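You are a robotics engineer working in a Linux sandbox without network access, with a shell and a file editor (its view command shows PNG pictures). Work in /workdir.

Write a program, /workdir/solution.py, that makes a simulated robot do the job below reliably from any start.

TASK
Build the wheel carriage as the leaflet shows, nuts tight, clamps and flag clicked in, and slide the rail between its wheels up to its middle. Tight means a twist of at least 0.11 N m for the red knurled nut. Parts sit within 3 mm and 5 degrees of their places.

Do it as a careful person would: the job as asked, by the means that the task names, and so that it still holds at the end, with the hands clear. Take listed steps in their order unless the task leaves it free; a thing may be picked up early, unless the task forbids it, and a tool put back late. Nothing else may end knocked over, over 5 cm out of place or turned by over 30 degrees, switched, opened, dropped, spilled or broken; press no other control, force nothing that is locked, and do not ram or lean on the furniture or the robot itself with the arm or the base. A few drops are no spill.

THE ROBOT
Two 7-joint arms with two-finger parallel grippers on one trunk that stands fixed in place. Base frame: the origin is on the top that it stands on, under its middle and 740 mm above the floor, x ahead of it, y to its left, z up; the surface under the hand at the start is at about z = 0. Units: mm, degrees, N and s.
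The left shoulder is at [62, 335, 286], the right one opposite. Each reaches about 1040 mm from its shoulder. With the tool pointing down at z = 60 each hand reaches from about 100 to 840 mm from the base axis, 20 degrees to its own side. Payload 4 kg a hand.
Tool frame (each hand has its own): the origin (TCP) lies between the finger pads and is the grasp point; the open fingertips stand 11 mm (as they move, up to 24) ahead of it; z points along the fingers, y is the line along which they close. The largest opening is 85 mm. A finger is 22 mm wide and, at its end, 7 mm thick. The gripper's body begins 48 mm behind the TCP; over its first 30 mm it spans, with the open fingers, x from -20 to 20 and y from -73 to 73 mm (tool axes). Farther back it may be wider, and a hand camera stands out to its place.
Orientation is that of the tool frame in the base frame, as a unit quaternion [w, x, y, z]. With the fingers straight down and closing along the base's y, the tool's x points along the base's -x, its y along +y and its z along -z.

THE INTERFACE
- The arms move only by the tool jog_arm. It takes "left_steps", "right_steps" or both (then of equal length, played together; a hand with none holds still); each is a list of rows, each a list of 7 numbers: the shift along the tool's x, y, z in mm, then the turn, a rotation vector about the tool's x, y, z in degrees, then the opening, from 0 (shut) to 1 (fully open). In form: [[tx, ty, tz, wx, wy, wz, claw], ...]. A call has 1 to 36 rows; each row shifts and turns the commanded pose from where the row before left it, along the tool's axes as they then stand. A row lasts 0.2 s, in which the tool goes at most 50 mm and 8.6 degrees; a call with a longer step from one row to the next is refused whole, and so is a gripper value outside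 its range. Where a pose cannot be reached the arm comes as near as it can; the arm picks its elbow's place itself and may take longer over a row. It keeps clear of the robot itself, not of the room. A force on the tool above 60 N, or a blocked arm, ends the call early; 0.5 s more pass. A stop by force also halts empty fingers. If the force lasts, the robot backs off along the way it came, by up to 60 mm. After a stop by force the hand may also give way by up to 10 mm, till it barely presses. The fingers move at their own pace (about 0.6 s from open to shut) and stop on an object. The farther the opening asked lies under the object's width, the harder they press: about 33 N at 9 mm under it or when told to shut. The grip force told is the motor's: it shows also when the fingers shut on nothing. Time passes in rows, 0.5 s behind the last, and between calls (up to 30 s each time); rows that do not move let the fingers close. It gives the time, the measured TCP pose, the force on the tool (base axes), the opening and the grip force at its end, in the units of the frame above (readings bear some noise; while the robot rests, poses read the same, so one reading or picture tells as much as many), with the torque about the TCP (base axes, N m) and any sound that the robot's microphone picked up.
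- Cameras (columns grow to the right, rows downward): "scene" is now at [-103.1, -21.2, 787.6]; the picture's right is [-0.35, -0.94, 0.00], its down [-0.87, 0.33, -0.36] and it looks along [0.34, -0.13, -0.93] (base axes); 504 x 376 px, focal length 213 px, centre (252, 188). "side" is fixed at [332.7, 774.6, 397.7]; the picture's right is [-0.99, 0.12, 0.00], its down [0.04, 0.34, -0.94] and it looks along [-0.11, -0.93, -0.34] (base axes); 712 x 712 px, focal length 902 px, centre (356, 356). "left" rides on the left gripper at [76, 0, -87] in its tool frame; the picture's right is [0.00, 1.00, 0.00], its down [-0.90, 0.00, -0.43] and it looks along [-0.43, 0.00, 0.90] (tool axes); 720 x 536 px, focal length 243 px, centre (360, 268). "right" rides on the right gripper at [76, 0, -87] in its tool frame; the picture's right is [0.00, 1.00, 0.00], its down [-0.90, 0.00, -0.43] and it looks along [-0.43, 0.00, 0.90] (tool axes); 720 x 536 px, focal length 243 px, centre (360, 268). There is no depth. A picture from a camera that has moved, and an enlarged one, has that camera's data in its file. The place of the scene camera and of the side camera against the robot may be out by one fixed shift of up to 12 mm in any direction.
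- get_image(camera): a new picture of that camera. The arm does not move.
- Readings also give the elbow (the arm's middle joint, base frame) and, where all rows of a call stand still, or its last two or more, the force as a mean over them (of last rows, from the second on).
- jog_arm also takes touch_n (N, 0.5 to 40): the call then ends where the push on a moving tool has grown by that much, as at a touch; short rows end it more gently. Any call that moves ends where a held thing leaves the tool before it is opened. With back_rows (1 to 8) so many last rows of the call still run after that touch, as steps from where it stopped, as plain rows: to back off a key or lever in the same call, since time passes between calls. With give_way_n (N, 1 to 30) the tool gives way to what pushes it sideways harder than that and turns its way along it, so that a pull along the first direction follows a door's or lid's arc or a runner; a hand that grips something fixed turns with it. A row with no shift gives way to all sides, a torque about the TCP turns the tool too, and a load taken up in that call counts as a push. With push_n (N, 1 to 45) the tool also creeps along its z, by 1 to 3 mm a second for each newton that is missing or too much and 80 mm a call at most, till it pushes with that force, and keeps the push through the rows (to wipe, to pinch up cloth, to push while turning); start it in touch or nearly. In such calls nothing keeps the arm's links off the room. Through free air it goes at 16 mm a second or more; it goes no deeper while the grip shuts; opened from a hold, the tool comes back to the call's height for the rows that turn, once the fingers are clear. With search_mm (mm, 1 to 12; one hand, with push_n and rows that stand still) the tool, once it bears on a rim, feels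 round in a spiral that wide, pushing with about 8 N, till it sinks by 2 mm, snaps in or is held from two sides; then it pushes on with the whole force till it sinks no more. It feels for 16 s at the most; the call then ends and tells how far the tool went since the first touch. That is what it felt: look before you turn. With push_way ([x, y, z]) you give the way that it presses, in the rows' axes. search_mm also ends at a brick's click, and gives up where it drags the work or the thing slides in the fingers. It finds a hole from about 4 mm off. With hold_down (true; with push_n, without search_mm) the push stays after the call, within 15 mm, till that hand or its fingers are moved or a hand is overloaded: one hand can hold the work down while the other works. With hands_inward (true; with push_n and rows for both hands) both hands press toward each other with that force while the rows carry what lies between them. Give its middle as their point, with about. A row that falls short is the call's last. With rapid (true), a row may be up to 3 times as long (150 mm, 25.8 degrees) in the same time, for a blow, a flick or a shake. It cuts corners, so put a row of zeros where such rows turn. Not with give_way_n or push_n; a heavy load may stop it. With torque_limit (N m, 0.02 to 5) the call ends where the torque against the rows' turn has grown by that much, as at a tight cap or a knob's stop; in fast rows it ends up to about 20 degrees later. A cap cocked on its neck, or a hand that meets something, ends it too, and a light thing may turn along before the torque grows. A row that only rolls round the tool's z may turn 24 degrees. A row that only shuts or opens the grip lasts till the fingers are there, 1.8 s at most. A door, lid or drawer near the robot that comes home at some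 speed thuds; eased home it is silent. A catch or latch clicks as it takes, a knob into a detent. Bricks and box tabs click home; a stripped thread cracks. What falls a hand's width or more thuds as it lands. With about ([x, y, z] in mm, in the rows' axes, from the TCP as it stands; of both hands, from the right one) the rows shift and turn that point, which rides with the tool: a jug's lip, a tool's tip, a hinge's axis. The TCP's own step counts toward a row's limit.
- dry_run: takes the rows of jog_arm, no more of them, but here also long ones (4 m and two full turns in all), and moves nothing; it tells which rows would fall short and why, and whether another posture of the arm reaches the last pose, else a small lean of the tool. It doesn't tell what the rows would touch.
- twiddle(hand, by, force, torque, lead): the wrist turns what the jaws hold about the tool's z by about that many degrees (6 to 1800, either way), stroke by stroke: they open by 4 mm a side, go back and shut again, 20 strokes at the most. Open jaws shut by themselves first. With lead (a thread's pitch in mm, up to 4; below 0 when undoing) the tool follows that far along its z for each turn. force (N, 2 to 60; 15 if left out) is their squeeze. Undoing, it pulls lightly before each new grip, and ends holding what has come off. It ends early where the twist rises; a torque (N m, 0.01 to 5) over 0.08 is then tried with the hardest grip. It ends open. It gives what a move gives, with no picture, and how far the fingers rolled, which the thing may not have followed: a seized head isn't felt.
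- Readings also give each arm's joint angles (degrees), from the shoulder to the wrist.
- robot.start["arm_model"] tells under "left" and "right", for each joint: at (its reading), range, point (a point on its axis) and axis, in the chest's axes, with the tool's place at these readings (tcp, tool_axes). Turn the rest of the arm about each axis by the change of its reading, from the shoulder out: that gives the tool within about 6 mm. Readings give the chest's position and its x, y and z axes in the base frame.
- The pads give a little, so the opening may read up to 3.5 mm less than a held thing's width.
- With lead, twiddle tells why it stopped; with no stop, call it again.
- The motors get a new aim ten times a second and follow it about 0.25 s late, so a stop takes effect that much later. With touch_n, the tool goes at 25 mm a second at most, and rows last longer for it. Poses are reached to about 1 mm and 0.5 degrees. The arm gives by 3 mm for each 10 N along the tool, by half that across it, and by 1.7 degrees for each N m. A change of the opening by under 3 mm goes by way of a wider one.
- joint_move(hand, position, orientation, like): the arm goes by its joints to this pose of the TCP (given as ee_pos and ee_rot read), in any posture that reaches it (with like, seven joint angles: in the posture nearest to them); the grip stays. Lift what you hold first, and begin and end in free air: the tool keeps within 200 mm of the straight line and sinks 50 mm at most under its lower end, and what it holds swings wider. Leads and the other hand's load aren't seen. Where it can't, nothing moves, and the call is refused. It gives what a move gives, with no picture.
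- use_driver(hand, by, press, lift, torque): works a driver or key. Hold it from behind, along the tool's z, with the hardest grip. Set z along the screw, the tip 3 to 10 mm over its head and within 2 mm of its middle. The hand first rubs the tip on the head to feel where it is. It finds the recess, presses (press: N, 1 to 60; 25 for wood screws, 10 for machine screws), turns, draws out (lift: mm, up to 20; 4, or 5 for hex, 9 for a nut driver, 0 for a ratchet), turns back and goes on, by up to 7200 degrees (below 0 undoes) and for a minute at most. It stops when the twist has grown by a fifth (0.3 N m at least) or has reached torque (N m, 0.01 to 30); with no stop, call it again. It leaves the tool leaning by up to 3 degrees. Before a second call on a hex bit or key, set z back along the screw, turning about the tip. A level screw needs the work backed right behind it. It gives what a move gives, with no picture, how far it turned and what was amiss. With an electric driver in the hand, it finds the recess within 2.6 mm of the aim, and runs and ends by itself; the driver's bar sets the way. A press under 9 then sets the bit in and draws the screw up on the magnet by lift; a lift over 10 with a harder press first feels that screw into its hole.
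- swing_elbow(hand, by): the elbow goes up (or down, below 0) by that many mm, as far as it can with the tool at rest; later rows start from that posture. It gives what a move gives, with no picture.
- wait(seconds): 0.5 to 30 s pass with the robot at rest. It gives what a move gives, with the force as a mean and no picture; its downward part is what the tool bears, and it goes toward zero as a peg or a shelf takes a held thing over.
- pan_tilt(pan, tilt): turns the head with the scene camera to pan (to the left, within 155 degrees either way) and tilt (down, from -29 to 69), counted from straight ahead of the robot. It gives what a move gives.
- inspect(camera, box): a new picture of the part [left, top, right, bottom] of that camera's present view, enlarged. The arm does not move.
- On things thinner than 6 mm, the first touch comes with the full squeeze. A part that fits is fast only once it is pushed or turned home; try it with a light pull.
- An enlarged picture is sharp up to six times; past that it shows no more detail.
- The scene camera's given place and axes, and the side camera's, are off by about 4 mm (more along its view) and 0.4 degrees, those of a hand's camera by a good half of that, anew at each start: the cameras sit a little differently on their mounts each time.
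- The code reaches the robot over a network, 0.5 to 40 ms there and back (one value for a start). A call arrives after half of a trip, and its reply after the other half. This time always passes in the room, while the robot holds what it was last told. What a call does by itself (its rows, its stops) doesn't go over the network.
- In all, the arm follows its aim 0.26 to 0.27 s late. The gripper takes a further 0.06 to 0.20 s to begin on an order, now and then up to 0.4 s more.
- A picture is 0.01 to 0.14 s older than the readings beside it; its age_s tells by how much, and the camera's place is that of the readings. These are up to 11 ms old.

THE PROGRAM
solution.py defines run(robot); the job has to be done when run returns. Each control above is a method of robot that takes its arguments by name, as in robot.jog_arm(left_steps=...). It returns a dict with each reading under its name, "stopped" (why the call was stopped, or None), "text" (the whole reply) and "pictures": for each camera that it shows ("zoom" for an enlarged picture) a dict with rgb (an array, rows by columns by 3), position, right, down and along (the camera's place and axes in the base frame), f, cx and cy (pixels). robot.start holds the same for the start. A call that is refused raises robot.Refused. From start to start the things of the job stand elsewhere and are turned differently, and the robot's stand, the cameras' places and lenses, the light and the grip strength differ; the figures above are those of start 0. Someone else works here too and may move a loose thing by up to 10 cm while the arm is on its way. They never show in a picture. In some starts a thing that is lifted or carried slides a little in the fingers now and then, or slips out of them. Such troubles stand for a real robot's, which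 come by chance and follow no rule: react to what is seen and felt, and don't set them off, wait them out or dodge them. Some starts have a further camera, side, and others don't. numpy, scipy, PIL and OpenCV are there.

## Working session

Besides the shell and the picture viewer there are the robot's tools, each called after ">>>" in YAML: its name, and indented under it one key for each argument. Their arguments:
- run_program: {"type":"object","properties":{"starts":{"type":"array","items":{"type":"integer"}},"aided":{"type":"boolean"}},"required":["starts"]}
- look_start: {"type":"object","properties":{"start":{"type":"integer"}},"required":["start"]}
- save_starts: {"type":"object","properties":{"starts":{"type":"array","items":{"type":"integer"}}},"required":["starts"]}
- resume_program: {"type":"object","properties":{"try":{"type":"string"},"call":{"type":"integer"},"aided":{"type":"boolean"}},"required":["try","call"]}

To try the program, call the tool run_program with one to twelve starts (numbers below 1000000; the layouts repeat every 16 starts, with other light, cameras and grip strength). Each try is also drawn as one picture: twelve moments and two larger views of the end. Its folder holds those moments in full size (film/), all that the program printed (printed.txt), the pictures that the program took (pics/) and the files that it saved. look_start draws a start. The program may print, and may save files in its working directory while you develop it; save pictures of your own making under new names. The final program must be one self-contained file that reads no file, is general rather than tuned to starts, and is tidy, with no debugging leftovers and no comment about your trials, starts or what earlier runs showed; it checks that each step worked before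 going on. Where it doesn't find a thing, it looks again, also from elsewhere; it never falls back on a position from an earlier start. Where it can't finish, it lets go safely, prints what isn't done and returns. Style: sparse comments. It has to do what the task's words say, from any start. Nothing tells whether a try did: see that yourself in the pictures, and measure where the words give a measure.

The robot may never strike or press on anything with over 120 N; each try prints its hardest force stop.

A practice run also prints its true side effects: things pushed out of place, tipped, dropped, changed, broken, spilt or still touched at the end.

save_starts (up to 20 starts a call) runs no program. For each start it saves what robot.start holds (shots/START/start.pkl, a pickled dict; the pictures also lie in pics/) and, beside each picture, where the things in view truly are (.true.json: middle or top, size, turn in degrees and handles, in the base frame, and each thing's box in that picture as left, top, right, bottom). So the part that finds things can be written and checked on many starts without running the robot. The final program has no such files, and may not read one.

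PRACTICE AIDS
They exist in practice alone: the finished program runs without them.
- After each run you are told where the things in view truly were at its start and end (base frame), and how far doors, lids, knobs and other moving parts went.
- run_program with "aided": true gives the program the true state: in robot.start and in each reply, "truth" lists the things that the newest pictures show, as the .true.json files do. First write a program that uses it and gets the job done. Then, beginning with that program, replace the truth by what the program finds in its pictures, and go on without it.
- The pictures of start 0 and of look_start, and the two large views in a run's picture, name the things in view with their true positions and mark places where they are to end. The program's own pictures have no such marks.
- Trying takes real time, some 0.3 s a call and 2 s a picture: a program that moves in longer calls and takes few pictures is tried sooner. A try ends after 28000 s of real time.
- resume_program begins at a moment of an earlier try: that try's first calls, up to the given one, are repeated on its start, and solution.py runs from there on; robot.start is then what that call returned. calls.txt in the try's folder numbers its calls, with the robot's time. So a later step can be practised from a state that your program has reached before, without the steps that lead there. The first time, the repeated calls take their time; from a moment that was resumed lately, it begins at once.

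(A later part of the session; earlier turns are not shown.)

```bash
cd /workdir && cat dev/p5*
```

```text
# ---------------------------------------------------------------- getting about

Option = collections.namedtuple("Option", "price arm poses opening part hold grip", defaults=[None] * 4)


def bolt_shapes(lows):
    return [lathe((2.55, low), (2.55, BOLT_TIP - 1), (1.55, BOLT_TIP), corners=16, centre=b)
            for b, low in zip(BOLTS, lows) if low < BOLT_TIP]


def shortage(have, want):
    return np.maximum(want - have, 0) / want


class Cell:
    """The two arms, what stands round them, and how they get about. One arm works while the other is parked."""

    def __init__(self, robot):
        self.robot = robot
        self.arms = [Arm(robot, "right"), Arm(robot, "left")]
        self.trunk, self.furniture = trunk(self.arms), []
        self.things, self.held = [], None
        self.wanted = {kind: kind.count for kind in KINDS}
        self.jig, self.fixtures = None, []
        self.built, self.tops, self.carriage_height = [], [16.0] * 3, 68

    def known(self, only=None):
        """The loose parts: the likeliest of those seen. Where two kinds claim a spot, the plainer one has it."""
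        chosen = []
        for thing in sorted(self.things, key=lambda thing: (not thing.examined, KINDS.index(thing.kind), -thing.score)):
            if sum(other.kind is thing.kind for other in chosen) < self.wanted[thing.kind] and not any(map(thing.meets, chosen)):
                chosen.append(thing)
        return [thing for thing in chosen if only in (None, thing.kind)]

    def mounted(self):
        """The parts that are built in; built has them in the carriage's frame."""
        return [Thing(thing.kind, self.arm.carriage @ thing.pose) for thing in self.built]

    def at_jig(self, point, reach):
        return Solid(self.jig, 124, 100, 300).gap(np.r_[point[:2], 150]) < reach

    def surroundings(self, but=None):
        loose = [thing.solid for thing in self.known() if thing is not but and thing is not self.held]
        return [*self.trunk, *self.furniture, *self.fixtures, Solid(self.jig, 124, 100, 5.5), *loose]

    def solids(self, but=None):
        """Everything that stands in the way, with the carriage as one block."""
        return [*self.surroundings(but), Solid(self.jig, 92, 70, self.carriage_height)]

    def carriage_solids(self, thing, bolt=None):
        """The same with the carriage in detail, but for the bolt that the fingers straddle."""
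        C = self.arm.carriage
        guides = [Solid(C @ shift(a * u, b * v), length, width, 20) for a in (1, -1) for b in (1, -1)
                  for u, v, length, width in ((43, 26, 5, 18), (36.5, 32, 12, 5))]
        bolts = [post(C @ shift(*b), 2.6, BOLT_TIP) for k, b in enumerate(BOLTS) if k != bolt]
        return [*self.surroundings(thing), Solid(C, 80, 58, 16), *guides, *bolts, *(other.solid for other in self.mounted())]

    def shape(self, arm):
        hand = hand_shape(round(max(arm.opening, arm.width)))
        if self.held is None or arm is not self.arm:
            return hand
        points = moved(inv(self.held.hold), self.held.kind.skin)
        return np.vstack([hand, np.c_[points, np.zeros(len(points))]])

    def routes(self, arm, goal, least):
        """Ways to a pose on which the hand stays clear, the lowest first."""
        start, solids, shape = arm.aim, self.solids(), self.shape(arm)
        wanted = min(15, gaps(solids, [start, goal], shape).min() - 3)
        for via in ([], [self.jig[:3, 3]]):
            for height in [h for h in (0, 115, 150, 200, 260, 340, 400) if h >= least]:
                a, b = (arm.within_reach(raised(T, height - T[2, 3])) if height > T[2, 3] else T for T in (start, goal))
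                middle = [arm.within_reach(downward([*p[:2], max(height, 150)], bearing(p - arm.shoulder))) for p in via]
                poses = arm.steps(start, a, 30) + [a] if a is not start else []
                for p, q in itertools.pairwise([a, *middle, b]):
                    poses += arm.sweep(p, q)
                poses += [b] + arm.steps(b, goal, 30) if b is not goal else []
                halves = [arm.steps(p, q, 20)[0] for p, q in itertools.pairwise([start, *poses])]
                if gaps(solids, poses + halves, shape).min() >= wanted:
                    yield poses

    def elbow_room(self, arm, joints):
        return gaps(self.furniture, [shift()], arm.links(joints))[0]

    def first_leg(self, arm, poses):
        """The part of a way that can be gone before the elbow has to be lifted. None if lifting would not do."""
        def fine(joints):
            return arm.leeway(joints) > 2 and self.elbow_room(arm, joints) >= room and abs(joints[2]) < twist

        room, twist = min(25, self.elbow_room(arm, arm.joints) - 3), max(50, abs(arm.joints[2]) + 10)
        joints, lifts = arm.joints, []
        for k, (last, T) in enumerate(itertools.pairwise([arm.aim, *poses])):
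            joints = arm.track(joints, T)
            if not fine(joints):
                joints = arm.track(arm.posture(last)[0], T)
                lifts.append(k)
                if not fine(joints) or len(lifts) > 3:
                    return None
        return poses[:max(lifts[0] - 3, 0)] if lifts else poses

    def right_elbow(self, arm, swing=True):
        """Brings the elbow up: by a move of the joints at a height where there is room for it, else by a swing."""
        solids, shape = self.solids(), self.shape(arm)
        for height in (190, 280, 400):
            top = arm.within_reach(raised(arm.aim, max(height - arm.aim[2, 3], 0)))
            rise = arm.steps(arm.aim, top, 30)
            line = np.linspace(functools.reduce(arm.track, rise, arm.joints), arm.posture(top)[0], 12)
            if (arm.leeway(line[0]) > 0 and gaps(solids, rise, shape).min() > min(10, gaps(solids, [arm.aim], shape)[0] - 3)
                    and gaps(solids, [arm.chain(joints)[2] for joints in line], shape).min() > 25
                    and min(self.elbow_room(arm, joints) for joints in line) > min(15, self.elbow_room(arm, arm.joints) - 3)
                    and not arm.follow(rise) and arm.jump(top)):
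                return
        if swing:
            arm.swing_elbow()

    def go(self, goal, then=(), arm=None):
        """Takes an arm to a pose from which it can go on through the poses then. False if there is no way."""
        arm, heights = arm or self.arm, [0, 150, 260]
        if abs(arm.joints[2]) > 35:
            self.right_elbow(arm)
        for _ in range(6):
            ways = (poses[:-1] + arm.steps([arm.aim, *poses][-2], goal, 12, 4) for poses in self.routes(arm, goal, heights[0]))
            way, leg = next(((way, leg) for way in ways if (leg := self.first_leg(arm, way)) is not None), (None, None))
            if way is None:
                return False
            if leg and not arm.can_follow(leg):
                del heights[0]
                if not heights:
                    return False
                continue
            arm.parked = False
            if leg and (stopped := arm.follow(leg, 1)):
                raise Trouble(f"the {arm.side} arm was stopped on its way: {stopped}")
            if leg is way:
                arm.settle(1.5)
                return not then or arm.can_follow(list(then))
            self.right_elbow(arm)
        return False

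    def unfold(self, arm):
        """An arm that stands bent the other way round is brought into the usual posture."""
        if arm.joints[1] < 0 and abs(wrap(arm.joints[0] - arm.posture(arm.pose)[0][0])) > 90:
            arm.line(raised(arm.aim, 400 - arm.aim[2, 3]))
            self.right_elbow(arm)

    def park(self, arm):
        if arm.parked:
            return
        spots = [downward([*(arm.shoulder + 230 * heading(a))[:2], 400], a) for a in arm.sign * np.array([80, 55, 30, 0, -25, -45, -60])]
        room = gaps(self.furniture, spots, hand_shape(85))
        if not any(self.go(spots[k], arm=arm) for k in np.argsort(-room, kind="stable") if room[k] > 15):
            raise Trouble(f"the {arm.side} arm finds no way to its rest")
        if abs(arm.joints[2]) > 12:
            self.right_elbow(arm, swing=False)
        arm.parked, arm.rest = True, arm.aim[:3, 3]

    def use(self, arm):
        if arm is not self.arm:
            self.park(self.arm)
            self.arm = arm

    def usable(self):
        return [self.arm] if self.held else [arm for arm in self.arms if arm.carriage is not None]

    def effort(self, arm, poses, change=2.5):
        """A price for working through these poses, or None if the arm cannot."""
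        margin = min(arm.posture(T)[1] for T in poses)
        if margin < 0:
            return None
        turning = abs(wrap(bearing(poses[0][:2, 0]) - bearing(arm.aim[:2, 0])))
        other = self.arms[arm is self.arms[0]]
        apart = min(norm((arm.reach(T) + arm.shoulder - other.rest)[:2]) for T in poses)
        return 2 * shortage(margin, 25) + 12 * shortage(apart, 170) + (turning / 400 if arm is self.arm else change)

    def take_best(self, options):
        """Goes to the first pose of the cheapest option that is within reach."""
        for _ in range(10):
            if not options:
                break
            best = min(options, key=lambda option: option.price)
            self.use(best.arm)
            best.arm.opening = best.opening or best.arm.opening
            if self.go(best.poses[0], best.poses[1:]):
                return best

            def likeness(other):
                return (other.arm is best.arm) * (0.3 + 3 * np.exp(-norm(rotvec(inv(other.poses[0]) @ best.poses[0])) / 25))

            options = [other._replace(price=other.price + likeness(other)) for other in options if other is not best]
        return None

    def view_from(self, point, distance, yaw=None, aside=40.0, arms=None):
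        """Brings a hand camera to bear on a point, from the side of yaw if that can be."""
        options = []
        for arm in arms or self.usable():
            outward = bearing(point - arm.shoulder)
            poses = [(abs(swing) / 25 + (0 if yaw is None else abs(wrap(a - yaw)) / 25),
                      shift(*point) @ turn(*swing * heading(outward + 90)) @ downward([0, 0, 0], a) @ shift(-aside, 0, -distance))
                     for a in (yaw or 0) + np.arange(0, 360, 30) for swing in (0, -12, 12, -25, 25, -38)]
            poses = [(price + effort, T) for price, T in poses if (effort := self.effort(arm, [T])) is not None]
            if poses:
                room = gaps(self.solids(), [T for _, T in poses], self.shape(arm))
                options += [Option(price + 3 * shortage(gap, 25), arm, [T]) for (price, T), gap in zip(poses, room) if gap > 5]
        return self.take_best(options) is not None

    def find_workplace(self):
        picture = self.robot.start["pictures"]["scene"]
        for pan in (-25, 25, 0, None):
            view = View(picture)
            self.jig = find_jig(view, np.array([400, 0]), (340, 600), 4)
            self.furniture = None if self.jig is None else find_furniture(view, self.jig)
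            if self.furniture:
                return
            if pan is not None:
                for arm in self.arms:
                    arm.follow(arm.sweep(arm.aim, arm.within_reach(at(arm.aim, [*(arm.aim[:2, 3] + arm.shoulder[:2]) / 2, 480]))))
                self.robot.pan_tilt(pan=pan, tilt=65)
                picture = self.robot.get_image(camera="scene")["pictures"]["scene"]
        raise Trouble("the jig and the leaflet are not to be seen")

    def calibrate(self, arm):
        """Finds the jig and how the arm's camera sits, from pictures taken round the jig."""
        views, outward = [], bearing(self.jig[:3, 3] - arm.shoulder)
        for yaw, distance, aside in ((110, 135, 60), (35, 110, 15), (-35, 135, 60), (-110, 110, 15)):
            if self.view_from(self.jig[:3, 3] + 20 * UP, distance, outward + arm.sign * -yaw, aside, [arm]):
                views.append(arm.look(self.jig[:3, 3] + 15 * UP, 200))
                if len(views) == 1:
                    seen = find_jig(views[0], self.jig[:2, 3], (110, 110), 1.5)
                    self.jig = self.jig if seen is None else seen
        if len(views) < 3:
            return False

        def adjust(x):
            for view in views:
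                view.correct(x[3:])

        fits = [fit_edges(views, [([JIG_BASE], "grey"), (bolt_shapes([16] * 3), "light")], lambda x: level(x[0], x[1], 0, x[2]),
                          [*self.jig[:2, 3], bearing(self.jig[:2, 0]) + flip, *np.zeros(6)], [5, 2.5, 1, 0.5],
                          lambda x: np.r_[x[3:6] / 5, x[6:] / 0.6], adjust=adjust) for flip in (0, 180)]
        x, share = max(fits, key=lambda fit: fit[1])
        if share < 0.5:
            return False
        arm.camera_error = x[3:]
        arm.bench = bench_tint(tints(views[0].rgb))
        arm.carriage = level(x[0], x[1], 0, x[2])
        self.jig = level(x[0], x[1], 0, wrap(x[2] + 90, 180) - 90)
        return True
```

```bash
cd /workdir && cat dev/p6*
```

```text
# ---------------------------------------------------------------- finding and holding parts

PAD = 11.0
MOST_LEAN = 60.0
Place = collections.namedtuple("Place", "paths solids floor")
Place.__doc__ = """Where a part is to go: its poses on each way there, what stands near, and the lowest level for the fingertips."""


class Slipped(Trouble):
    """The part has left the fingers."""


def pads_on_face(grip, angle, floors):
    """Lays the pads on a part's faces, turned by an angle about the closing line, with their tips above the floors.

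    A floor is the row (normal, -level) in the part's frame. Gives the tool's pose in that frame and a price.
    """
    T = downward([0, 0, 0], grip.direction, angle)
    x, y, z = T[:3, :3].T
    middle = grip.along * heading(grip.direction) + (grip.low + grip.high) / 2 * UP
    face = np.array([a * grip.length * heading(grip.direction) + b * (grip.high - grip.low) * UP
                     for a, b in itertools.product(np.linspace(-0.5, 0.5, 9), repeat=2)])
    aside = np.arange(-9, 9.1)
    depth = np.full(len(aside), (face @ z).max() + 2)
    for *normal, offset in floors:
        height = (middle + aside[:, None] * x) @ normal + offset - PAD * abs(x @ normal) - (grip.width / 2 + 8) * abs(y @ normal)
        depth = np.minimum(depth, height / -(z @ normal))
    covered = (ramp(PAD - abs(face @ x - aside[:, None]), 0, 2) * ramp(depth[:, None] - face @ z, 0, 2)).mean(1)
    k = np.argmax(covered - 0.02 * abs(aside))
    tips = middle + aside[k] * x + depth[k] * z
    return at(T, tips - tip_length(grip.width) * z), grip.price + 2 * (1 - covered[k]) + 40 * max(0.3 - covered[k], 0)


def floor_in(pose, height):
    """A level of the room in a part's frame."""
    return pose[2] - [0, 0, 0, height]


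class Handler(Cell):
    """Finds loose parts, picks them up and puts them down."""

    def __init__(self, robot):
        super().__init__(robot)
        self.tray, self.bad_grasps = None, []
        self.span = self.grasped = self.source = self.lost = None

    def floors(self, kind, point, slack=8.0):
        """The levels on which a part within slack of a point may rest."""
        if self.at_jig(point, 10):
            C = self.arm.carriage
            solids = [Solid(self.jig, 124, 100, 5.2), Solid(C, 80, 58, 16), *(thing.solid for thing in self.mounted()),
                      *(post(C @ shift(*b), 0, BOLT_TIP) for b in BOLTS if kind in (PLATE, NUT))]
            tops = [(round(solid.corners[:, 2].max()), solid.gap(np.r_[point[:2], solid.corners[:, 2].mean()], 99)) for solid in solids]
            least = max((top for top, gap in tops if gap < 3 - slack and top < BOLT_TIP), default=0)
            return sorted({top for top, gap in [*tops, (0, 0)] if gap < slack + 25 * kind.large and top >= least})
        if kind is PLATE:
            return [15, 0]
        if self.tray is None:
            return [5.5, 0] if kind in (CLAMP, FLAG) else [0]
        return [5.5] if self.tray.gap(np.r_[point[:2], 2]) < 0 else [0]

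    def look_for(self, kind, point, span):
        """A picture round a point. Near the jig, what could be taken for a part of this kind is painted out."""
        view, C = self.arm.look(point, span), self.arm.carriage
        layers = [(body, thing.kind is PLATE and kind.grey) for thing in self.mounted() for body in thing.bodies
                  if kind.grey or thing.kind.cue == kind.cue]
        if kind.grey:
            layers = [(moved(self.jig, block(123.4, 99.3, 0, 5.2, 4)), True), *((moved(self.jig, body), False) for body in JIG_SCREWS),
                      (moved(C, block(90, 68, 5, 16)), True), (moved(C, oblong(78, 56, 16)), True),
                      *layers, *((moved(C, body), False) for body in bolt_shapes(self.tops))]
        if layers and self.at_jig(point, 30):
            view.erase(layers, kind is WHEEL)
        return view

    def add(self, found):
        for thing in found:
            rivals = [other for other in self.things if other.kind is thing.kind and thing.meets(other)]
            if norm((thing.middle - self.jig[:3, 3])[:2]) < 600 and all(thing.score > other.score for other in rivals):
                self.things = [other for other in self.things if other not in rivals] + [thing]

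    def scan(self, point, yaw=None):
        """Notes the parts that lie on the bench round a point."""
        if self.view_from(point, 230, yaw):
            covers = [solid.corners for solid in (*self.trunk, *self.furniture[:1], Solid(self.jig, 84, 62, 64))]
            self.add(spot(self.arm.look(point, 340), [kind for kind in KINDS if self.wanted[kind]], covers, self.floors))
            if self.wanted[RAIL] and not self.known(RAIL):
                self.add(spot(self.arm.picture(), [RAIL], covers, self.floors))

    def scan_jig(self, kind, yaw):
        """Notes the parts of a kind that lie on the jig or right beside it."""
        point = self.jig[:3, 3] + 20 * UP
        self.arm.opening = FULL_OPENING
        if self.view_from(point, 150 + 60 * kind.large, yaw, 60):
            found = spot(self.look_for(kind, point, 200 + 2 * kind.size[0]), [kind], [], self.floors, 0.4)
            self.add(thing for thing in found if self.at_jig(thing.middle, 15 + kind.radius))

    def lookouts(self, wider=False):
        """Points round the jig from above which the bench is seen."""
        cells = [(-230, -110), (-230, 110), (0, 110), (230, 110), (230, -110), (0, -110)]
        if wider:
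            cells = [(-115, 0), (115, 0), (400, 0), (400, 240), (400, -240), (115, -240), (-115, -240), (-400, -240), (-400, 0), (-400, 240)]
        return [moved(self.jig, [u, v, 0]) for u, v in cells]

    def survey(self):
        for point in self.lookouts():
            self.scan(point)
        plate = self.find(PLATE)
        if plate.pose[2, 3] > 10:
            frame = level(*plate.pose[:2, 3], 0, bearing(plate.pose[:2, 0]))
            self.tray = Solid(frame @ shift(36), 160, 70, 5.5)
            self.fixtures = [self.tray, Solid(frame, 60, 40, 15),
                             *(Solid(frame @ shift(u, v), 10, 12, 12) for u, v in ((65, -16), (100, -16), (82, 20)))]

    def examine(self, thing):
        """Looks at a part from close by, and from a second side unless it plainly lies flat. It may turn out to be another."""
        kind, near, views, seen = thing.kind, thing.middle, [], None
        self.arm.opening, cramped = max(self.arm.opening, 36), self.at_jig(near, 10)
        distance = max(130 if kind.large else 90, (self.carriage_height + 50 - near[2]) * cramped)
        for _ in range(2):
            yaw = bearing(self.arm.aim[:2, 0]) + 90 * np.sign(-self.arm.sign * self.arm.joints[6] or 1) if views else None
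            if not self.view_from(near, distance, yaw, 20 * cramped, [self.arm] if views else None):
                break
            views.append(self.look_for(kind, near, max(3 * kind.radius, 80)))
            seen = locate(views, kind, near, self.floors)
            if not cramped:
                if seen is None or (kind.large or kind.ring and seen.tilt < 1) and seen.score > SURE + 0.35 * (kind is PLATE):
                    break
                near = seen.middle
        if seen is None:
            return False
        if kind.grey and seen.score < SURE and not cramped:
            rivals = [locate(views, other, near, self.floors) for other in KINDS if other.grey and other is not kind and self.wanted[other]]
            seen = max(filter(None, [seen, *rivals]), key=lambda one: one.score)
        thing.kind, thing.pose, thing.score, thing.examined = seen.kind, seen.pose, 1 + seen.score, True
        return seen.kind is kind

    def searches(self, kind):
        """Looks round, a picture at a time: first where the last part fell, then on the jig and ever farther off."""
        yaw, fell = bearing(self.arm.aim[:2, 0]), [self.lost.middle * [1, 1, 0]] if self.lost and self.lost.kind is kind else []
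        yield from (self.scan(point) for point in fell if not self.at_jig(point, 20))
        yield self.scan_jig(kind, None)
        points = self.lookouts()
        while points:
            yield self.scan(points.pop(np.argmin([norm(point - self.arm.aim[:3, 3]) for point in points])))
        yield self.scan_jig(kind, yaw + 90)
        yield from (self.scan(point) for point in self.lookouts(wider=True))
        yield self.scan_jig(kind, yaw - 90)
        yield from (self.scan(point, bearing(point) + 90) for point in self.lookouts())

    def find(self, kind):
        """A loose part of a kind, seen from close by. Where parts are missing, they are searched for."""
        failures = []
        for searched, _ in enumerate(itertools.chain([None], self.searches(kind))):
            while len(known := self.known(kind)) == self.wanted[kind] or known and searched >= 9:
                thing = min(known, key=lambda thing: norm(thing.middle - self.jig[:3, 3]))
                near = thing.middle
                repeated = sum(norm((near - other)[:2]) < 12 for other in failures)
                if repeated < 2 + searched // 10 and self.examine(thing):
                    self.lost = None
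                    return thing
                if thing.kind is kind:
                    self.things.remove(thing)
                    failures.append(near)
                    if not repeated and len(failures) < 4 and not self.at_jig(near, 10):
                        self.scan(near * [1, 1, 0])
        raise Trouble(f"no {kind.name} is to be found")

    def holds(self, thing, place):
        """The ways to hold a part where it lies and at a place, as (price, poses that it may count as, hold, grip)."""
        kind, goal, found = thing.kind, place.paths[0][-1], []
        copies = kind.copies(thing.pose)
        grips = kind.grips + [grip._replace(price=grip.price + 3, along=grip.along + aside)
                              for grip in kind.grips for aside in (-6, 6) if self.at_jig(thing.middle, 10) and not kind.large]
        for poses, grip in itertools.product([copies] if thing.tilt < 0.1 else [[T] for T in copies], grips):
            pose, own = poses[0], np.array([0, 0, 1, -grip.lowest])
            if abs(pose[2, :3] @ heading(grip.direction + 90)) > 0.3 + 0.2 * kind.large:
                continue
            floors = [floor_in(pose, 1.2), own if thing.tilt < 20 else floor_in(pose, kind.bottom(pose) + 1.2),
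                      own if place.floor is None else floor_in(goal, place.floor)]
            for angle in np.arange(-180, 180, 11.25):
                way = downward([0, 0, 0], grip.direction, angle)[:3, 2]
                leans = np.array([angle_between(T[:3, :3] @ way, -UP) for T in (pose, goal)])
                if leans.max() < MOST_LEAN:
                    hold, price = pads_on_face(grip, angle, floors)
                    found.append((price + leans.mean() / 9 + leans[1] / 20 * (place.floor is None), poses, hold, grip))
        return sorted(found, key=lambda one: one[0])

    def ways(self, paths, hold, opening, solids, change, slack=0.0):
        """The options of taking a hand along one of a part's paths."""
        options, shape = [], hand_shape(round(opening))
        for path in paths:
            poses = [T @ hold for T in path]
            efforts = [(arm, effort) for arm in self.usable() if (effort := self.effort(arm, poses, change)) is not None]
            if efforts and (gap := gaps(solids, [raised(T, slack) for T in poses], shape, 5).min()) > -slack / 2:
                options += [Option(effort + 3 * shortage(gap, 5), arm, poses, part=path[-1]) for arm, effort in efforts]
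        return options

    def grasps(self, thing, place):
        """The options of picking a part up so that the same hand can bring it to a place."""
        options, cramped = [], self.at_jig(thing.middle, 25 + 30 * thing.kind.large)
        solids = self.carriage_solids(thing) if cramped else self.solids(but=thing)
        body = np.c_[thing.kind.skin, np.zeros(len(thing.kind.skin))]
        for price, poses, hold, grip in self.holds(thing, place):
            if price > min((option.price + 1.5 for option in options), default=22):
                break
            picks, backs = [], (90, 60, 40, 20, 0) if cramped else (35, 0)
            paths = [[shift(*-back * (T @ hold)[:3, 2]) @ raised(T, 12) for back in backs] + [T] for T in poses]
            paths = [path for path in paths if not cramped or gaps(solids, path[:-1], body).min() > -1.5]
            for room, extra in ((14, 0), (8, 1)):
                picks += [way._replace(price=way.price + extra, opening=grip.width + room)
                          for way in self.ways(paths, hold, grip.width + room, solids, 2.5)]
                if min((way.price for way in picks), default=9) < 1:
                    break
            puts = self.ways(place.paths, hold, grip.width + 8, place.solids, 0.2) if picks else []
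            for pick in picks:
                if onward := [put.price for put in puts if put.arm is pick.arm]:
                    again = sum(3 * np.exp(-norm(rotvec(inv(T) @ pick.poses[-1])) / 30)
                                for T in self.bad_grasps if norm(T[:3, 3] - pick.poses[-1][:3, 3]) < 20)
                    options.append(pick._replace(price=price + pick.price + min(onward) + again, hold=hold, grip=grip))
        return options

    def bench_place(self, thing, rest, drop=0.0):
        """Free spots on the bench, within easy reach, where a part can be put down."""
        spots = [self.jig @ shift(u, v) for u in range(-280, 281, 35) for v in range(-175, 176, 35)]
        room = gaps(self.solids(but=thing), spots, np.c_[disc(thing.kind.radius + 8, 3, 16), np.zeros(16)], 20)
        prices = [4 * shortage(gap, FAR) + norm(T[:3, 3] - thing.middle) / 200 + norm(T[:3, 3] - self.jig[:3, 3]) / 200
                  + 8 * shortage(min(norm((T[:3, 3] - arm.shoulder)[:2]) for arm in self.arms), 300) + 50 * (gap < 10)
                  for T, gap in zip(spots, room)]
        chosen = []
        for k in np.argsort(prices):
            if len(chosen) < 3 and all(norm(spots[k][:3, 3] - T[:3, 3]) > 100 for T in chosen):
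                chosen.append(spots[k])
        ends = [raised(T, drop) @ turn(z=yaw) @ rest for T in chosen for yaw in range(0, 360, 30)]
        return Place([[raised(T, 25), T] for T in ends], self.solids(but=thing), 1.2)

    def pick(self, thing, options):
        """Closes the fingers on a part and lifts it."""
        kind, best = thing.kind, self.take_best(options)
        if best is None:
            raise Trouble(f"the {kind.name} cannot be reached")
        arm, (above, *_, near, grasp), grip = best.arm, best.poses, best.grip
        touched = arm.follow(arm.steps(above, near, 5) + arm.steps(near, grasp, 3), 2, touch_n=5)
        if touched and arm.pose[2, 3] > grasp[2, 3] + 2:
            self.bad_grasps += [grasp, grasp @ turn(z=180)]
            raise Trouble(f"the fingers met something above the {kind.name}")
        view = self.look_for(kind, thing.middle, max(2.4 * kind.radius, 45))
        share, pose = refit(view, kind, best.part, [np.zeros(3), *disc(2, 0, 4)], [1.5, 1.5, 0, 0, 0, 3 * bool(kind.period)], shift())
        if share + presence(view, kind, pose) / 2 < 0.55 or norm(pose[:3, 3] - best.part[:3, 3]) > 4.5:
            raise Trouble(f"the {kind.name} is not between the fingers")
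        part = inv(view.tool) @ pose
        middle, closing = moved(part, kind.middle), part[:3, :3] @ heading(grip.direction + 90)
        square = swing_to(closing, [0, np.sign(closing[1]), 0])
        self.grasped = arm.grip(0)
        if not grip.width - 4 < self.grasped < grip.width + 1.5:
            arm.grip(best.opening)
            raise Trouble(f"the fingers did not close on the {kind.name} as they should")
        self.things = [other for other in self.things if not thing.meets(other)]
        thing.hold = inv(shift(middle[0], 0, middle[2]) @ square @ shift(*-middle) @ part)
        self.held, self.span, self.source = thing, grip.width, pose
        arm.follow(arm.steps(arm.aim, near, 4) + arm.steps(near, above, 18))
        self.still_held()

    def still_held(self):
        thing = self.held
        thing.pose = self.arm.pose @ inv(thing.hold)
        if self.arm.width < self.grasped - 4:
            self.held, self.lost = None, thing
            raise Slipped(f"the {thing.kind.name} slipped out of the fingers")

    def regrip(self, pose):
        """Feels for the part that has just slipped at a pose below the hand, and holds it again if it is there."""
        arm, grasp = self.arm, pose @ self.lost.hold
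        arm.grip(self.span + 10)
        arm.line(at(grasp, [*grasp[:2, 3], arm.aim[2, 3]]), 4, 1)
        if arm.line(grasp, 3, 1, touch_n=4) and arm.pose[2, 3] > grasp[2, 3] + 2:
            return False
        if abs(arm.grip(self.span - 5) - self.grasped) > 2:
            return False
        arm.grip(0)
        self.held, self.lost = self.lost, None
        self.still_held()
        return True

    def check_hold(self, view):
        """Measures how the part sits in the fingers now."""
        thing, kind = self.held, self.held.kind
        pose, axes = view.tool @ inv(thing.hold), turn(z=bearing(view.tool[:2, 1]))
        share, seen = refine([view], kind, pose, [0.3, 1, 0, 0, 0, 0], axes)
        if norm(seen[:3, 3] - pose[:3, 3]) > 1 or share < 0.4:
            fits = [refine([view], kind, raised(pose, -sunk), [0.3, 0.7, 4, 4, 0, 0], axes) for sunk in (0, 3, 6)]
            slid = max(fits, key=lambda fit: fit[0] + presence(view, kind, fit[1]))
            share, seen = slid if slid[0] > max(share + 0.15, 0.55) else (share, seen)
        if share > 0.25:
            thing.hold = inv(seen) @ view.tool

    def carry(self, place):
        """Takes the held part to the start of one of a place's paths. Gives its pose at the end."""
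        self.still_held()
        try:
            best = self.take_best(self.ways(place.paths, self.held.hold, self.span + 8, place.solids, 0, 3))
        finally:
            self.still_held()
        if best is None:
            raise Trouble(f"the {self.held.kind.name} cannot be brought to its place")
        return best.part

    def lower(self, pose, pace, force):
        """Takes the held part towards a pose till it touches. Gives the height that it then has above the pose."""
        self.arm.line(pose @ self.held.hold, pace, 1, touch_n=force)
        self.still_held()
        return self.held.pose[2, 3] - pose[2, 3]

    def let_go(self, rise):
        self.arm.grip(self.span + 8)
        self.held = None
        self.arm.line(raised(self.arm.aim, rise), 15)

    def put_down(self, place):
        thing, pose = self.held, self.carry(place)
        self.check_hold(self.arm.look(thing.middle, max(2.4 * thing.kind.radius, 45)))
        self.lower(raised(pose, -3 * (thing.kind.bottom(pose) < 1)), 2, 3)
        self.let_go(45)
        thing.pose = raised(thing.pose, -thing.kind.bottom(thing.pose))
        self.things.append(thing)

    def relay(self, thing):
        """Grasps and a place on the bench that set a part upright, or else lay it where that can be done."""
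        kind = thing.kind
        rest = kind.rests[int(thing.tilt > 135 and not kind.large)][0]
        places = [self.bench_place(thing, rest, drop) for drop in (0, 7)[:1 + kind.ring]]
        options, place = min(((self.grasps(thing, place), place) for place in places),
                             key=lambda one: min((option.price for option in one[0]), default=np.inf))
        if not options and (holds := self.holds(thing, places[-1])):
            _, (pose, *_), hold, grip = holds[0]
            place = self.bench_place(thing, kind.resting(at(pose, [0, 0, 0])))
            if paths := [path for path in place.paths
                         if any(way.price < 1 for way in self.ways([path], hold, grip.width + 14, place.solids, 0, 1))]:
                place = place._replace(paths=paths)
                options = self.grasps(thing, place)
        return options, place

    def fetch(self, kind, place_for):
        """Picks up a part for a place. One that lies wrongly or out of the way is first put down elsewhere."""
        for _ in range(6):
            thing = self.find(kind)
            if kind.ring and kind is not NUT and thing.tilt > 150:
                thing.pose = thing.pose @ shift(*kind.middle) @ HEAD @ shift(*-kind.middle)
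            if thing.tilt < 30 and (options := self.grasps(thing, place_for(thing))):
                return self.pick(thing, options)
            options, place = self.relay(thing)
            self.pick(thing, options)
            self.put_down(place)
        raise Trouble(f"the {kind.name} cannot be taken the right way up")

    def back_off(self):
        """Draws the hand clear and puts down what it holds."""
        arm = self.arm
        if self.held is None:
            arm.grip(min(max(arm.opening, arm.width + 6), FULL_OPENING))
        arm.line(arm.within_reach(raised(arm.aim, max(125 - arm.aim[2, 3], 0))), 5, 1, touch_n=15)
        if self.held is not None:
            with contextlib.suppress(Trouble):
                self.put_down(self.bench_place(self.held, self.held.kind.rests[0][0]))
        if self.held is not None:
            self.put_down(Place([[raised(self.source, 25), self.source]], [], None))
```

```bash
cd /workdir && cat dev/p7*
```

```text
# ---------------------------------------------------------------- the job

DECK, RAIL_LEVEL, NUT_LEVEL = 46.0, 21.0, 52.0
OVERHEAD = 88.0
RAIL_RUN = 152.0
POKES = [np.zeros(3)] * 2 + [radius * heading(a) for radius, first in ((1.2, 0), (2.3, 30)) for a in np.array([0, 180, 60, 240, 120, 300]) + first]


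class Builder(Handler):
    """The leaflet's steps."""

    def prepare(self):
        self.find_workplace()
        for arm in self.arms:
            self.unfold(arm)
            self.park(arm)
        for arm in sorted(self.arms, key=lambda arm: -norm(arm.shoulder - self.jig[:3, 3])):
            if arm.carriage is None:
                self.calibrate(arm)
        if not self.usable():
            raise Trouble("the jig cannot be measured")
        self.use(self.arm if self.arm.carriage is not None else self.usable()[0])
        self.survey()

    def covers(self):
        """The bodies that hide the top plate's edges or blend with them."""
        things = [thing for thing in self.mounted() if thing.kind in (NUT, CLAMP, FLAG, RAIL)]
        return [body for thing in things + [self.held] * bool(self.held) for body in thing.bodies]

    def measure_carriage(self, views, by_plate):
        """The carriage only rests in the jig and shifts a little, so it is measured before each part."""
        old = self.arm.carriage
        if by_plate:
            share, deck = refine(views, PLATE, raised(old, DECK), [1, 1, 0, 0, 0, 1.5], covers=self.covers())
            new = raised(deck, -DECK)
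        else:
            x, share = fit_edges(views, [(bolt_shapes(self.tops), "light")], lambda x: old @ level(*x[:2], 0, x[2]),
                                 np.zeros(3), (1.5, 0.8, 0.5), lambda x: 0.4 * x / [1, 1, 1.5], self.held.bodies)
            new = old @ level(*x[:2], 0, x[2])
        if share < 0.15 and not by_plate and not self.wanted[PLATE]:
            return self.measure_carriage(views, True)
        if share < 0.15:
            raise Trouble("the carriage is not in its place in the jig")
        if share > 0.35:
            for arm in self.arms:
                if arm.carriage is not None:
                    arm.carriage = arm.carriage @ inv(old) @ new

    def bring(self, kind, seat, bolt=None):
        """Fetches a part and holds it above the carriage. Gives the one of its like seats that suits the hand."""
        def place_for(thing):
            seats = kind.copies(self.arm.carriage @ seat)
            return Place([[raised(T, OVERHEAD - seat[2, 3]), T] for T in seats], self.carriage_solids(thing, bolt), None)

        self.fetch(kind, place_for)
        return inv(self.arm.carriage) @ self.carry(place_for(self.held))

    def take_aim(self, seat):
        """From above and a little behind the seat, measures the carriage and how the part is held."""
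        arm, thing = self.arm, self.held
        above = raised(arm.carriage @ seat, OVERHEAD - seat[2, 3]) @ thing.hold
        back = unit(np.cross(above[:3, 1], UP)) * (50 if thing.kind.large else 0)
        arm.line(arm.within_reach(shift(*back) @ above), 12, 2)
        arm.settle()
        self.still_held()
        view = arm.look((thing.middle + moved(arm.carriage, [0, 0, 55])) / 2, 150 if thing.kind.large else 95)
        self.check_hold(view)
        thing.pose = view.tool @ inv(thing.hold)
        self.measure_carriage([view], thing.kind in (CLAMP, FLAG))

    def hover(self, pose):
        """Brings the held part exactly to a pose just below it. False if it touches something."""
        for _ in range(2):
            if self.lower(pose, 4, 6) > 1.5:
                return False
            if not self.arm.reply["stopped"]:
                self.arm.settle()
        self.arm.line(pose @ self.held.hold)
        return True

    def has_caught(self):
        """Draws the held part up a little. If the carriage comes along, the part is fast in it and is lowered again."""
        arm, deck = self.arm, raised(self.arm.carriage, DECK)
        arm.line(raised(arm.aim, 6), 2, 2)
        self.still_held()
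        if self.held.kind not in (NUT, CLAMP, FLAG):
            return False
        view = arm.look(deck[:3, 3], 110)
        _, seen = max((refine([view], PLATE, raised(deck, lift), [1, 1, 2, 2, 2, 1.5], covers=self.covers()) for lift in (0, 5)),
                      key=lambda fit: fit[0])
        caught = moved(inv(seen), self.held.middle)[2] < moved(inv(deck), self.held.middle)[2] - 2.2
        if caught:
            self.lower(raised(self.held.pose, -7), 1, 4)
        return caught

    def feel_in(self, seat):
        """Lowers the held part above its seat, and round it, till it slips over the bolt's tip. None if it catches there."""
        for k, aside in enumerate(POKES):
            if k < 2:
                self.take_aim(seat)
            mouth = shift(*aside) @ raised(self.arm.carriage @ seat, BOLT_TIP - seat[2, 3])
            if self.hover(raised(mouth, 3)) and self.lower(raised(mouth, -6), 1.5, 6) < 2.5:
                return shift(*aside) @ self.arm.carriage @ seat
            if self.has_caught():
                return None
        raise Trouble(f"the {self.held.kind.name} does not go in")

    def push_home(self, pose, slack):
        """Lowers a part on its bolt till it rests no more than slack above a pose."""
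        for aside in POKES[1:5]:
            if self.lower(shift(*aside * 0.6) @ raised(pose, -3), 2 if self.held.kind is NUT else 4, 7) < 3 + slack:
                return
            self.arm.line(raised(self.arm.aim, 2))
        if self.lower(pose, 2, 7) > 7 and not self.has_caught():
            raise Trouble(f"the {self.held.kind.name} sticks on its bolt")

    def fell_into(self, seat):
        """Whether the part that has just slipped has dropped into a seat. If so, it is held again."""
        last = self.lost.pose
        pose = min(self.lost.kind.copies(self.arm.carriage @ seat), key=lambda T: norm(rotvec(inv(T) @ last)))
        return norm((pose - last)[:2, 3]) < 8 and norm(rotvec(inv(pose) @ last)) < 10 and self.regrip(pose)

    def build_in(self, seat, rise):
        thing = self.held
        self.let_go(rise)
        self.wanted[thing.kind] -= 1
        self.built.append(Thing(thing.kind, seat))

    def thread(self, kind, bolt=None):
        """Puts a ring on a bolt, or the plate on all three, and lowers it till it rests."""
        seat = shift(*(BOLTS[bolt] if bolt is not None else (0, 0)), self.tops[bolt or 0])
        try:
            seat = self.bring(kind, seat, bolt)
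            if (pose := self.feel_in(seat)) is not None:
                self.push_home(pose, 7 if kind is NUT else 2)
        except Slipped:
            if not self.fell_into(raised(seat, 5 * (kind is NUT))):
                raise
        if kind is NUT:
            self.build_in(at(seat, [*seat[:2, 3], self.held.pose[2, 3]]), 0)
        else:
            self.build_in(seat, 80 - seat[2, 3])
        for k in range(3) if bolt is None else [bolt]:
            self.tops[k] += kind.size[2]

    def straddle(self, nut, bolt):
        """Brings upright, open fingers round a nut. The strokes need an arm that is not folded up tightly."""
        def cramp(arm):
            return 8 * shortage(norm(arm.reach(arm.carriage @ nut.pose @ grasp)) - 250, 90)

        arm, grasp = self.arm, downward([0, 0, 3.5 + tip_length(18)], 0)
        near = norm(arm.aim[:3, 3] - (arm.carriage @ nut.pose @ grasp)[:3, 3]) < 8
        if cramp(arm) or not near or angle_between(arm.aim[:3, 2], -UP) > 3:
            self.back_off()
            paths = [[raised(T, 40), T] for T in NUT.copies(arm.carriage @ nut.pose)]
            ways = self.ways(paths, grasp, 27, self.carriage_solids(None, bolt), 2.5)
            if not self.take_best([way._replace(price=way.price + cramp(way.arm), opening=27) for way in ways]):
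                raise Trouble("the nut cannot be reached from above")
            arm = self.arm
            arm.line(arm.aim, still=2)
            arm.settle()
            self.measure_carriage([arm.look(moved(arm.carriage, [0, 0, 55]), 95)], True)
        arm.line(downward((arm.carriage @ nut.pose @ grasp)[:3, 3], bearing(arm.aim[:2, 0])), 4, 1, touch_n=6)

    def screw_on(self, bolt):
        """Puts a nut on a bolt and turns it down to the plate."""
        if self.tops[bolt] < BOLT_TIP:
            self.thread(NUT, bolt)
        nut = self.built[-1]
        self.straddle(nut, bolt)
        arm, pose = self.arm, self.arm.carriage @ nut.pose
        if presence(arm.look(pose[:3, 3], 60), NUT, pose) < 0.2:
            self.built.pop()
            self.wanted[NUT] += 1
            self.tops[bolt] = NUT_LEVEL
            raise Trouble("the nut did not stay on its bolt")
        self.tighten(nut, bolt)

    def tighten(self, nut, bolt):
        arm, tight = self.arm, False
        while not tight and arm.pose[2, 3] > NUT_LEVEL + 1.2 + tip_length(18):
            reply = arm.note(self.robot.twiddle(hand=arm.side, by=1800, lead=0.8, torque=0.17))
            tight = "torque asked for" in (reply["stopped"] or "")
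            if reply["stopped"] and not tight:
                break
        arm.lose_aim()
        arm.opening = 28
        arm.line(raised(arm.aim, 40), 10)
        arm.unwind()
        view = arm.look(moved(arm.carriage, [*BOLTS[bolt], 58]), 70)
        _, seen = refine([view], NUT, arm.carriage @ at(nut.pose, [*BOLTS[bolt], NUT_LEVEL + 1]), [0.5, 0.5, 5, 0, 0, 0])
        nut.pose = at(nut.pose, [*BOLTS[bolt], max(seen[2, 3], NUT_LEVEL)])
        if not tight or seen[2, 3] > NUT_LEVEL + 2.5:
            raise Trouble("the nut is not tight on the plate")

    def press_in(self, seat):
        """Feels the held part's peg into a slot till it snaps."""
        arm = self.arm
        for force in (12, 18, 25):
            self.take_aim(seat)
            mouth = raised(arm.carriage @ seat, 6)
            if not self.hover(raised(mouth, 3)):
                break
            arm.snapped = False
            self.lower(raised(mouth, -2), 1, 3)
            if not arm.snapped:
                arm.follow([arm.aim] * 3, push_n=force, search_mm=4, push_way=(-arm.aim[2, :3]).tolist())
                arm.note(self.robot.wait(seconds=1))
            if arm.snapped or self.has_caught():
                return
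            arm.line(raised(arm.aim, 10), 5)
        raise Trouble(f"the {self.held.kind.name} does not click in")

    def click_in(self, kind, slot):
        seat = shift(*slot, DECK)
        for arm in self.arms:
            arm.snapped = False
        try:
            seat = self.bring(kind, seat)
            self.press_in(seat)
        except Slipped:
            self.arm.note(self.robot.wait(seconds=1))
            if not (self.arm.snapped and self.fell_into(seat)):
                raise
        self.carriage_height = 78
        self.build_in(seat, 45)

    def check_rail(self):
        """Measures how the rail sits in the fingers. Its pitch is less plain to see, so a slight one is ignored."""
        view, rail = self.arm.picture(), self.held
        pose = view.tool @ inv(rail.hold)
        flat, pitched = (refine([view], RAIL, pose, [0, 1, free, 0, free, 1], pose, (4, 2.5, 1.2, 0.5))[1] for free in (0, 8))
        droop = moved(inv(pose) @ pitched, [100, 0, 0])[2]
        rail.hold = inv(pitched if abs(droop) > 3.5 else flat) @ view.tool

    def rail_place(self, rail):
        """The ways in from either side. They run along the jig, for the carriage lines up in its guides when it is pressed."""
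        seats = RAIL.copies(at(self.jig, self.arm.carriage[:3, 3] + (RAIL_LEVEL - 0.4) * UP))
        paths = [[T @ shift(-RAIL_RUN, 0, 30), T @ shift(-RAIL_RUN), T] for T in seats]
        body = np.c_[RAIL.skin, np.zeros(len(RAIL.skin))]
        paths = [path for path in paths if gaps(self.surroundings(rail), path, body).min() > 2]
        if not paths:
            raise Trouble("there is no room for the rail")
        return Place(paths, self.carriage_solids(rail), None)

    def guide_rail(self, seat):
        """Takes the held rail along its line, by stages, to a seat. False if it meets something."""
        for along in (-105, -50, -4, 0):
            goal = seat @ shift(along)
            self.lower(goal, 3, 7)
            if norm(self.held.pose[:3, 3] - goal[:3, 3]) > 8:
                return False
            self.arm.settle()
        return True

    def push_rail(self, home):
        """Slides the held rail in. It is let go pressed towards the pair of wheels, lest it drop out of one of them."""
        arm = self.arm
        for aside in ((0, 0), (0, 1.5), (0, -1.5), (1.2, 0), (-1.2, 0), (0, 3), (0, -3), (0, 4.5)):
            self.check_rail()
            seat = home @ shift(0, *aside)
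            self.hover(seat @ shift(-RAIL_RUN))
            if self.guide_rail(seat):
                across = arm.carriage[:3, 1]
                arm.line(at(turn(z=0.6 * (home[:3, 1] @ across)) @ arm.aim, arm.aim[:3, 3]))
                arm.line(shift(*4 * across) @ arm.aim, 1, 1, touch_n=3)
                return self.build_in(inv(arm.carriage) @ home, 45)
            arm.line(seat @ shift(-RAIL_RUN) @ self.held.hold, 6)
        raise Trouble("the rail does not go in between the wheels")

    def clear_rail(self):
        """Takes a rail that has slipped on its way in by its sunken end and draws it clear of the carriage."""
        pose = at(self.lost.pose, [*self.lost.pose[:2, 3], 5])
        along, across, _ = (inv(pose) @ self.arm.carriage)[:3, 3]
        if abs(across) < 10 and -10 < along < RAIL_RUN - 8 and self.lost.pose[2, 3] < 30 and self.regrip(pose):
            self.arm.line(pose @ shift(along - RAIL_RUN - 10) @ self.held.hold, 6)

    def see_rail(self):
        """The rail's pose, from pictures taken on both its sides."""
        arm, views = self.arm, []
        middle = moved(arm.carriage, [0, 0, 40])
        for side in (90, -90):
            if self.view_from(middle, 150, bearing(arm.carriage[:2, 0]) + side, 0, [arm]):
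                views.append(arm.look(middle, 210))
        if len(views) < 2:
            raise Trouble("the rail cannot be looked at")
        self.measure_carriage(views, True)
        u = np.arange(-140, 140, 0.2)
        lines = moved(arm.carriage, [[[x, v, RAIL_LEVEL + 19] for x in u] for v in range(-8, 9, 2)])
        blue = np.sort(sample(views[-1].likeness(RAIL), views[-1].project(lines)), 0)[-3] > 0.5
        if not blue.any() or abs(np.ptp(u[blue]) - RAIL.size[0]) > 10:
            raise Trouble("the rail is not to be seen in the carriage")
        middle = arm.carriage @ shift(u[blue][[0, -1]].mean(), 0, RAIL_LEVEL + 9)
        fits = [refine(views, RAIL, middle @ turn(y=pitch) @ shift(*-RAIL.middle), [6, 2, 3, 0, 5, 3], middle, (6, 4, 2.5, 1.2, 0.5),
                       [moved(arm.carriage, block(82, 60, 16, 52))]) for pitch in (-4, 0, 4)]
        return max(fits, key=lambda fit: fit[0])[1]

    def draw_rail(self, seen):
        """Takes the rail by one end and draws it out of the carriage. Gives its seat."""
        arm, hold = self.arm, downward([-64, 0, 2 + tip_length(20)], 0)
        place, paths = self.rail_place(None), []
        for _, out, home in place.paths:
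            pose = min(RAIL.copies(seen), key=lambda T: norm(rotvec(inv(home) @ T)))
            paths.append([raised(pose, 45), pose, out, home])
        best = self.take_best([way._replace(opening=34) for way in self.ways(paths, hold, 34, place.solids[:-1], 0) if way.arm is arm])
        if best is None or arm.line(best.poses[1], 5, 2, touch_n=4):
            raise Trouble("the rail's end cannot be reached")
        arm.settle()
        arm.line(best.poses[1])
        self.held, self.span, self.grasped = self.built.pop(), 20, arm.grip(0)
        self.held.hold, self.wanted[RAIL] = hold, 1
        arm.follow(arm.steps(arm.aim, best.poses[3], 1, 0.7) + arm.steps(best.poses[3], best.poses[2], 8))
        return best.part

    def fit_rail(self):
        """Slides the rail in, anew if need be, till it lies level with its middle between the wheels."""
        try:
            if self.wanted[RAIL]:
                self.fetch(RAIL, self.rail_place)
                self.push_rail(self.carry(self.rail_place(self.held)))
            for _ in range(3):
                seen = self.see_rail()
                off = inv(self.arm.carriage) @ seen
                along, _, height = moved(off, RAIL.middle) - RAIL.middle - RAIL_LEVEL * UP
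                if abs(along) < 1.8 and -2.8 < height < 0.8 and norm(rotvec(off)) < 3:
                    return
                self.push_rail(self.draw_rail(seen))
        except Slipped:
            self.clear_rail()
            raise
        raise Trouble("the rail does not stay level at its middle")

    def steps(self):
        bolts = ["the lone bolt", "the first bolt of the pair", "the second bolt of the pair"]
        steps = [("find the jig and the parts", self.prepare)]
        for kinds in ([HEX, SPACER, SPACER], [WHEEL] * 3, [SPACER] * 3):
            steps += [(f"put a {kind.name} on {bolts[k]}", self.thread, kind, k) for k, kind in enumerate(kinds)]
        steps.append(("put the top plate on", self.thread, PLATE))
        steps += [(f"screw a nut tight on {bolts[k]}", self.screw_on, k) for k in range(3)]
        steps.append(("click the sensor flag in", self.click_in, FLAG, FLAG_SLOT))
        steps += [("click a belt clamp in", self.click_in, CLAMP, slot) for slot in CLAMP_SLOTS]
        return steps + [("slide the rail in up to its middle", self.fit_rail)]

    def attempt(self, step, *arguments):
        """Tries a step till it has worked. Gives the last trouble if it does not."""
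        last, patience = None, 18
        while patience > 0:
            try:
                if last and self.jig is not None:
                    self.back_off()
                step(*arguments)
                return None
            except (Trouble, self.robot.Refused) as trouble:
                last = trouble
                patience -= 1 if isinstance(trouble, Slipped) else 3
        return last

    def withdraw(self):
        if self.jig is not None:
            self.attempt(self.back_off)
            self.attempt(self.park, self.arm)


def run(robot):
    builder = Builder(robot)
    steps = builder.steps()
    for k, (_, step, *arguments) in enumerate(steps):
        if trouble := builder.attempt(step, *arguments):
            print(f"Stopped: {trouble}. Not done:", "; ".join(name for name, *_ in steps[k:]) + ".")
            break
    builder.withdraw()
```

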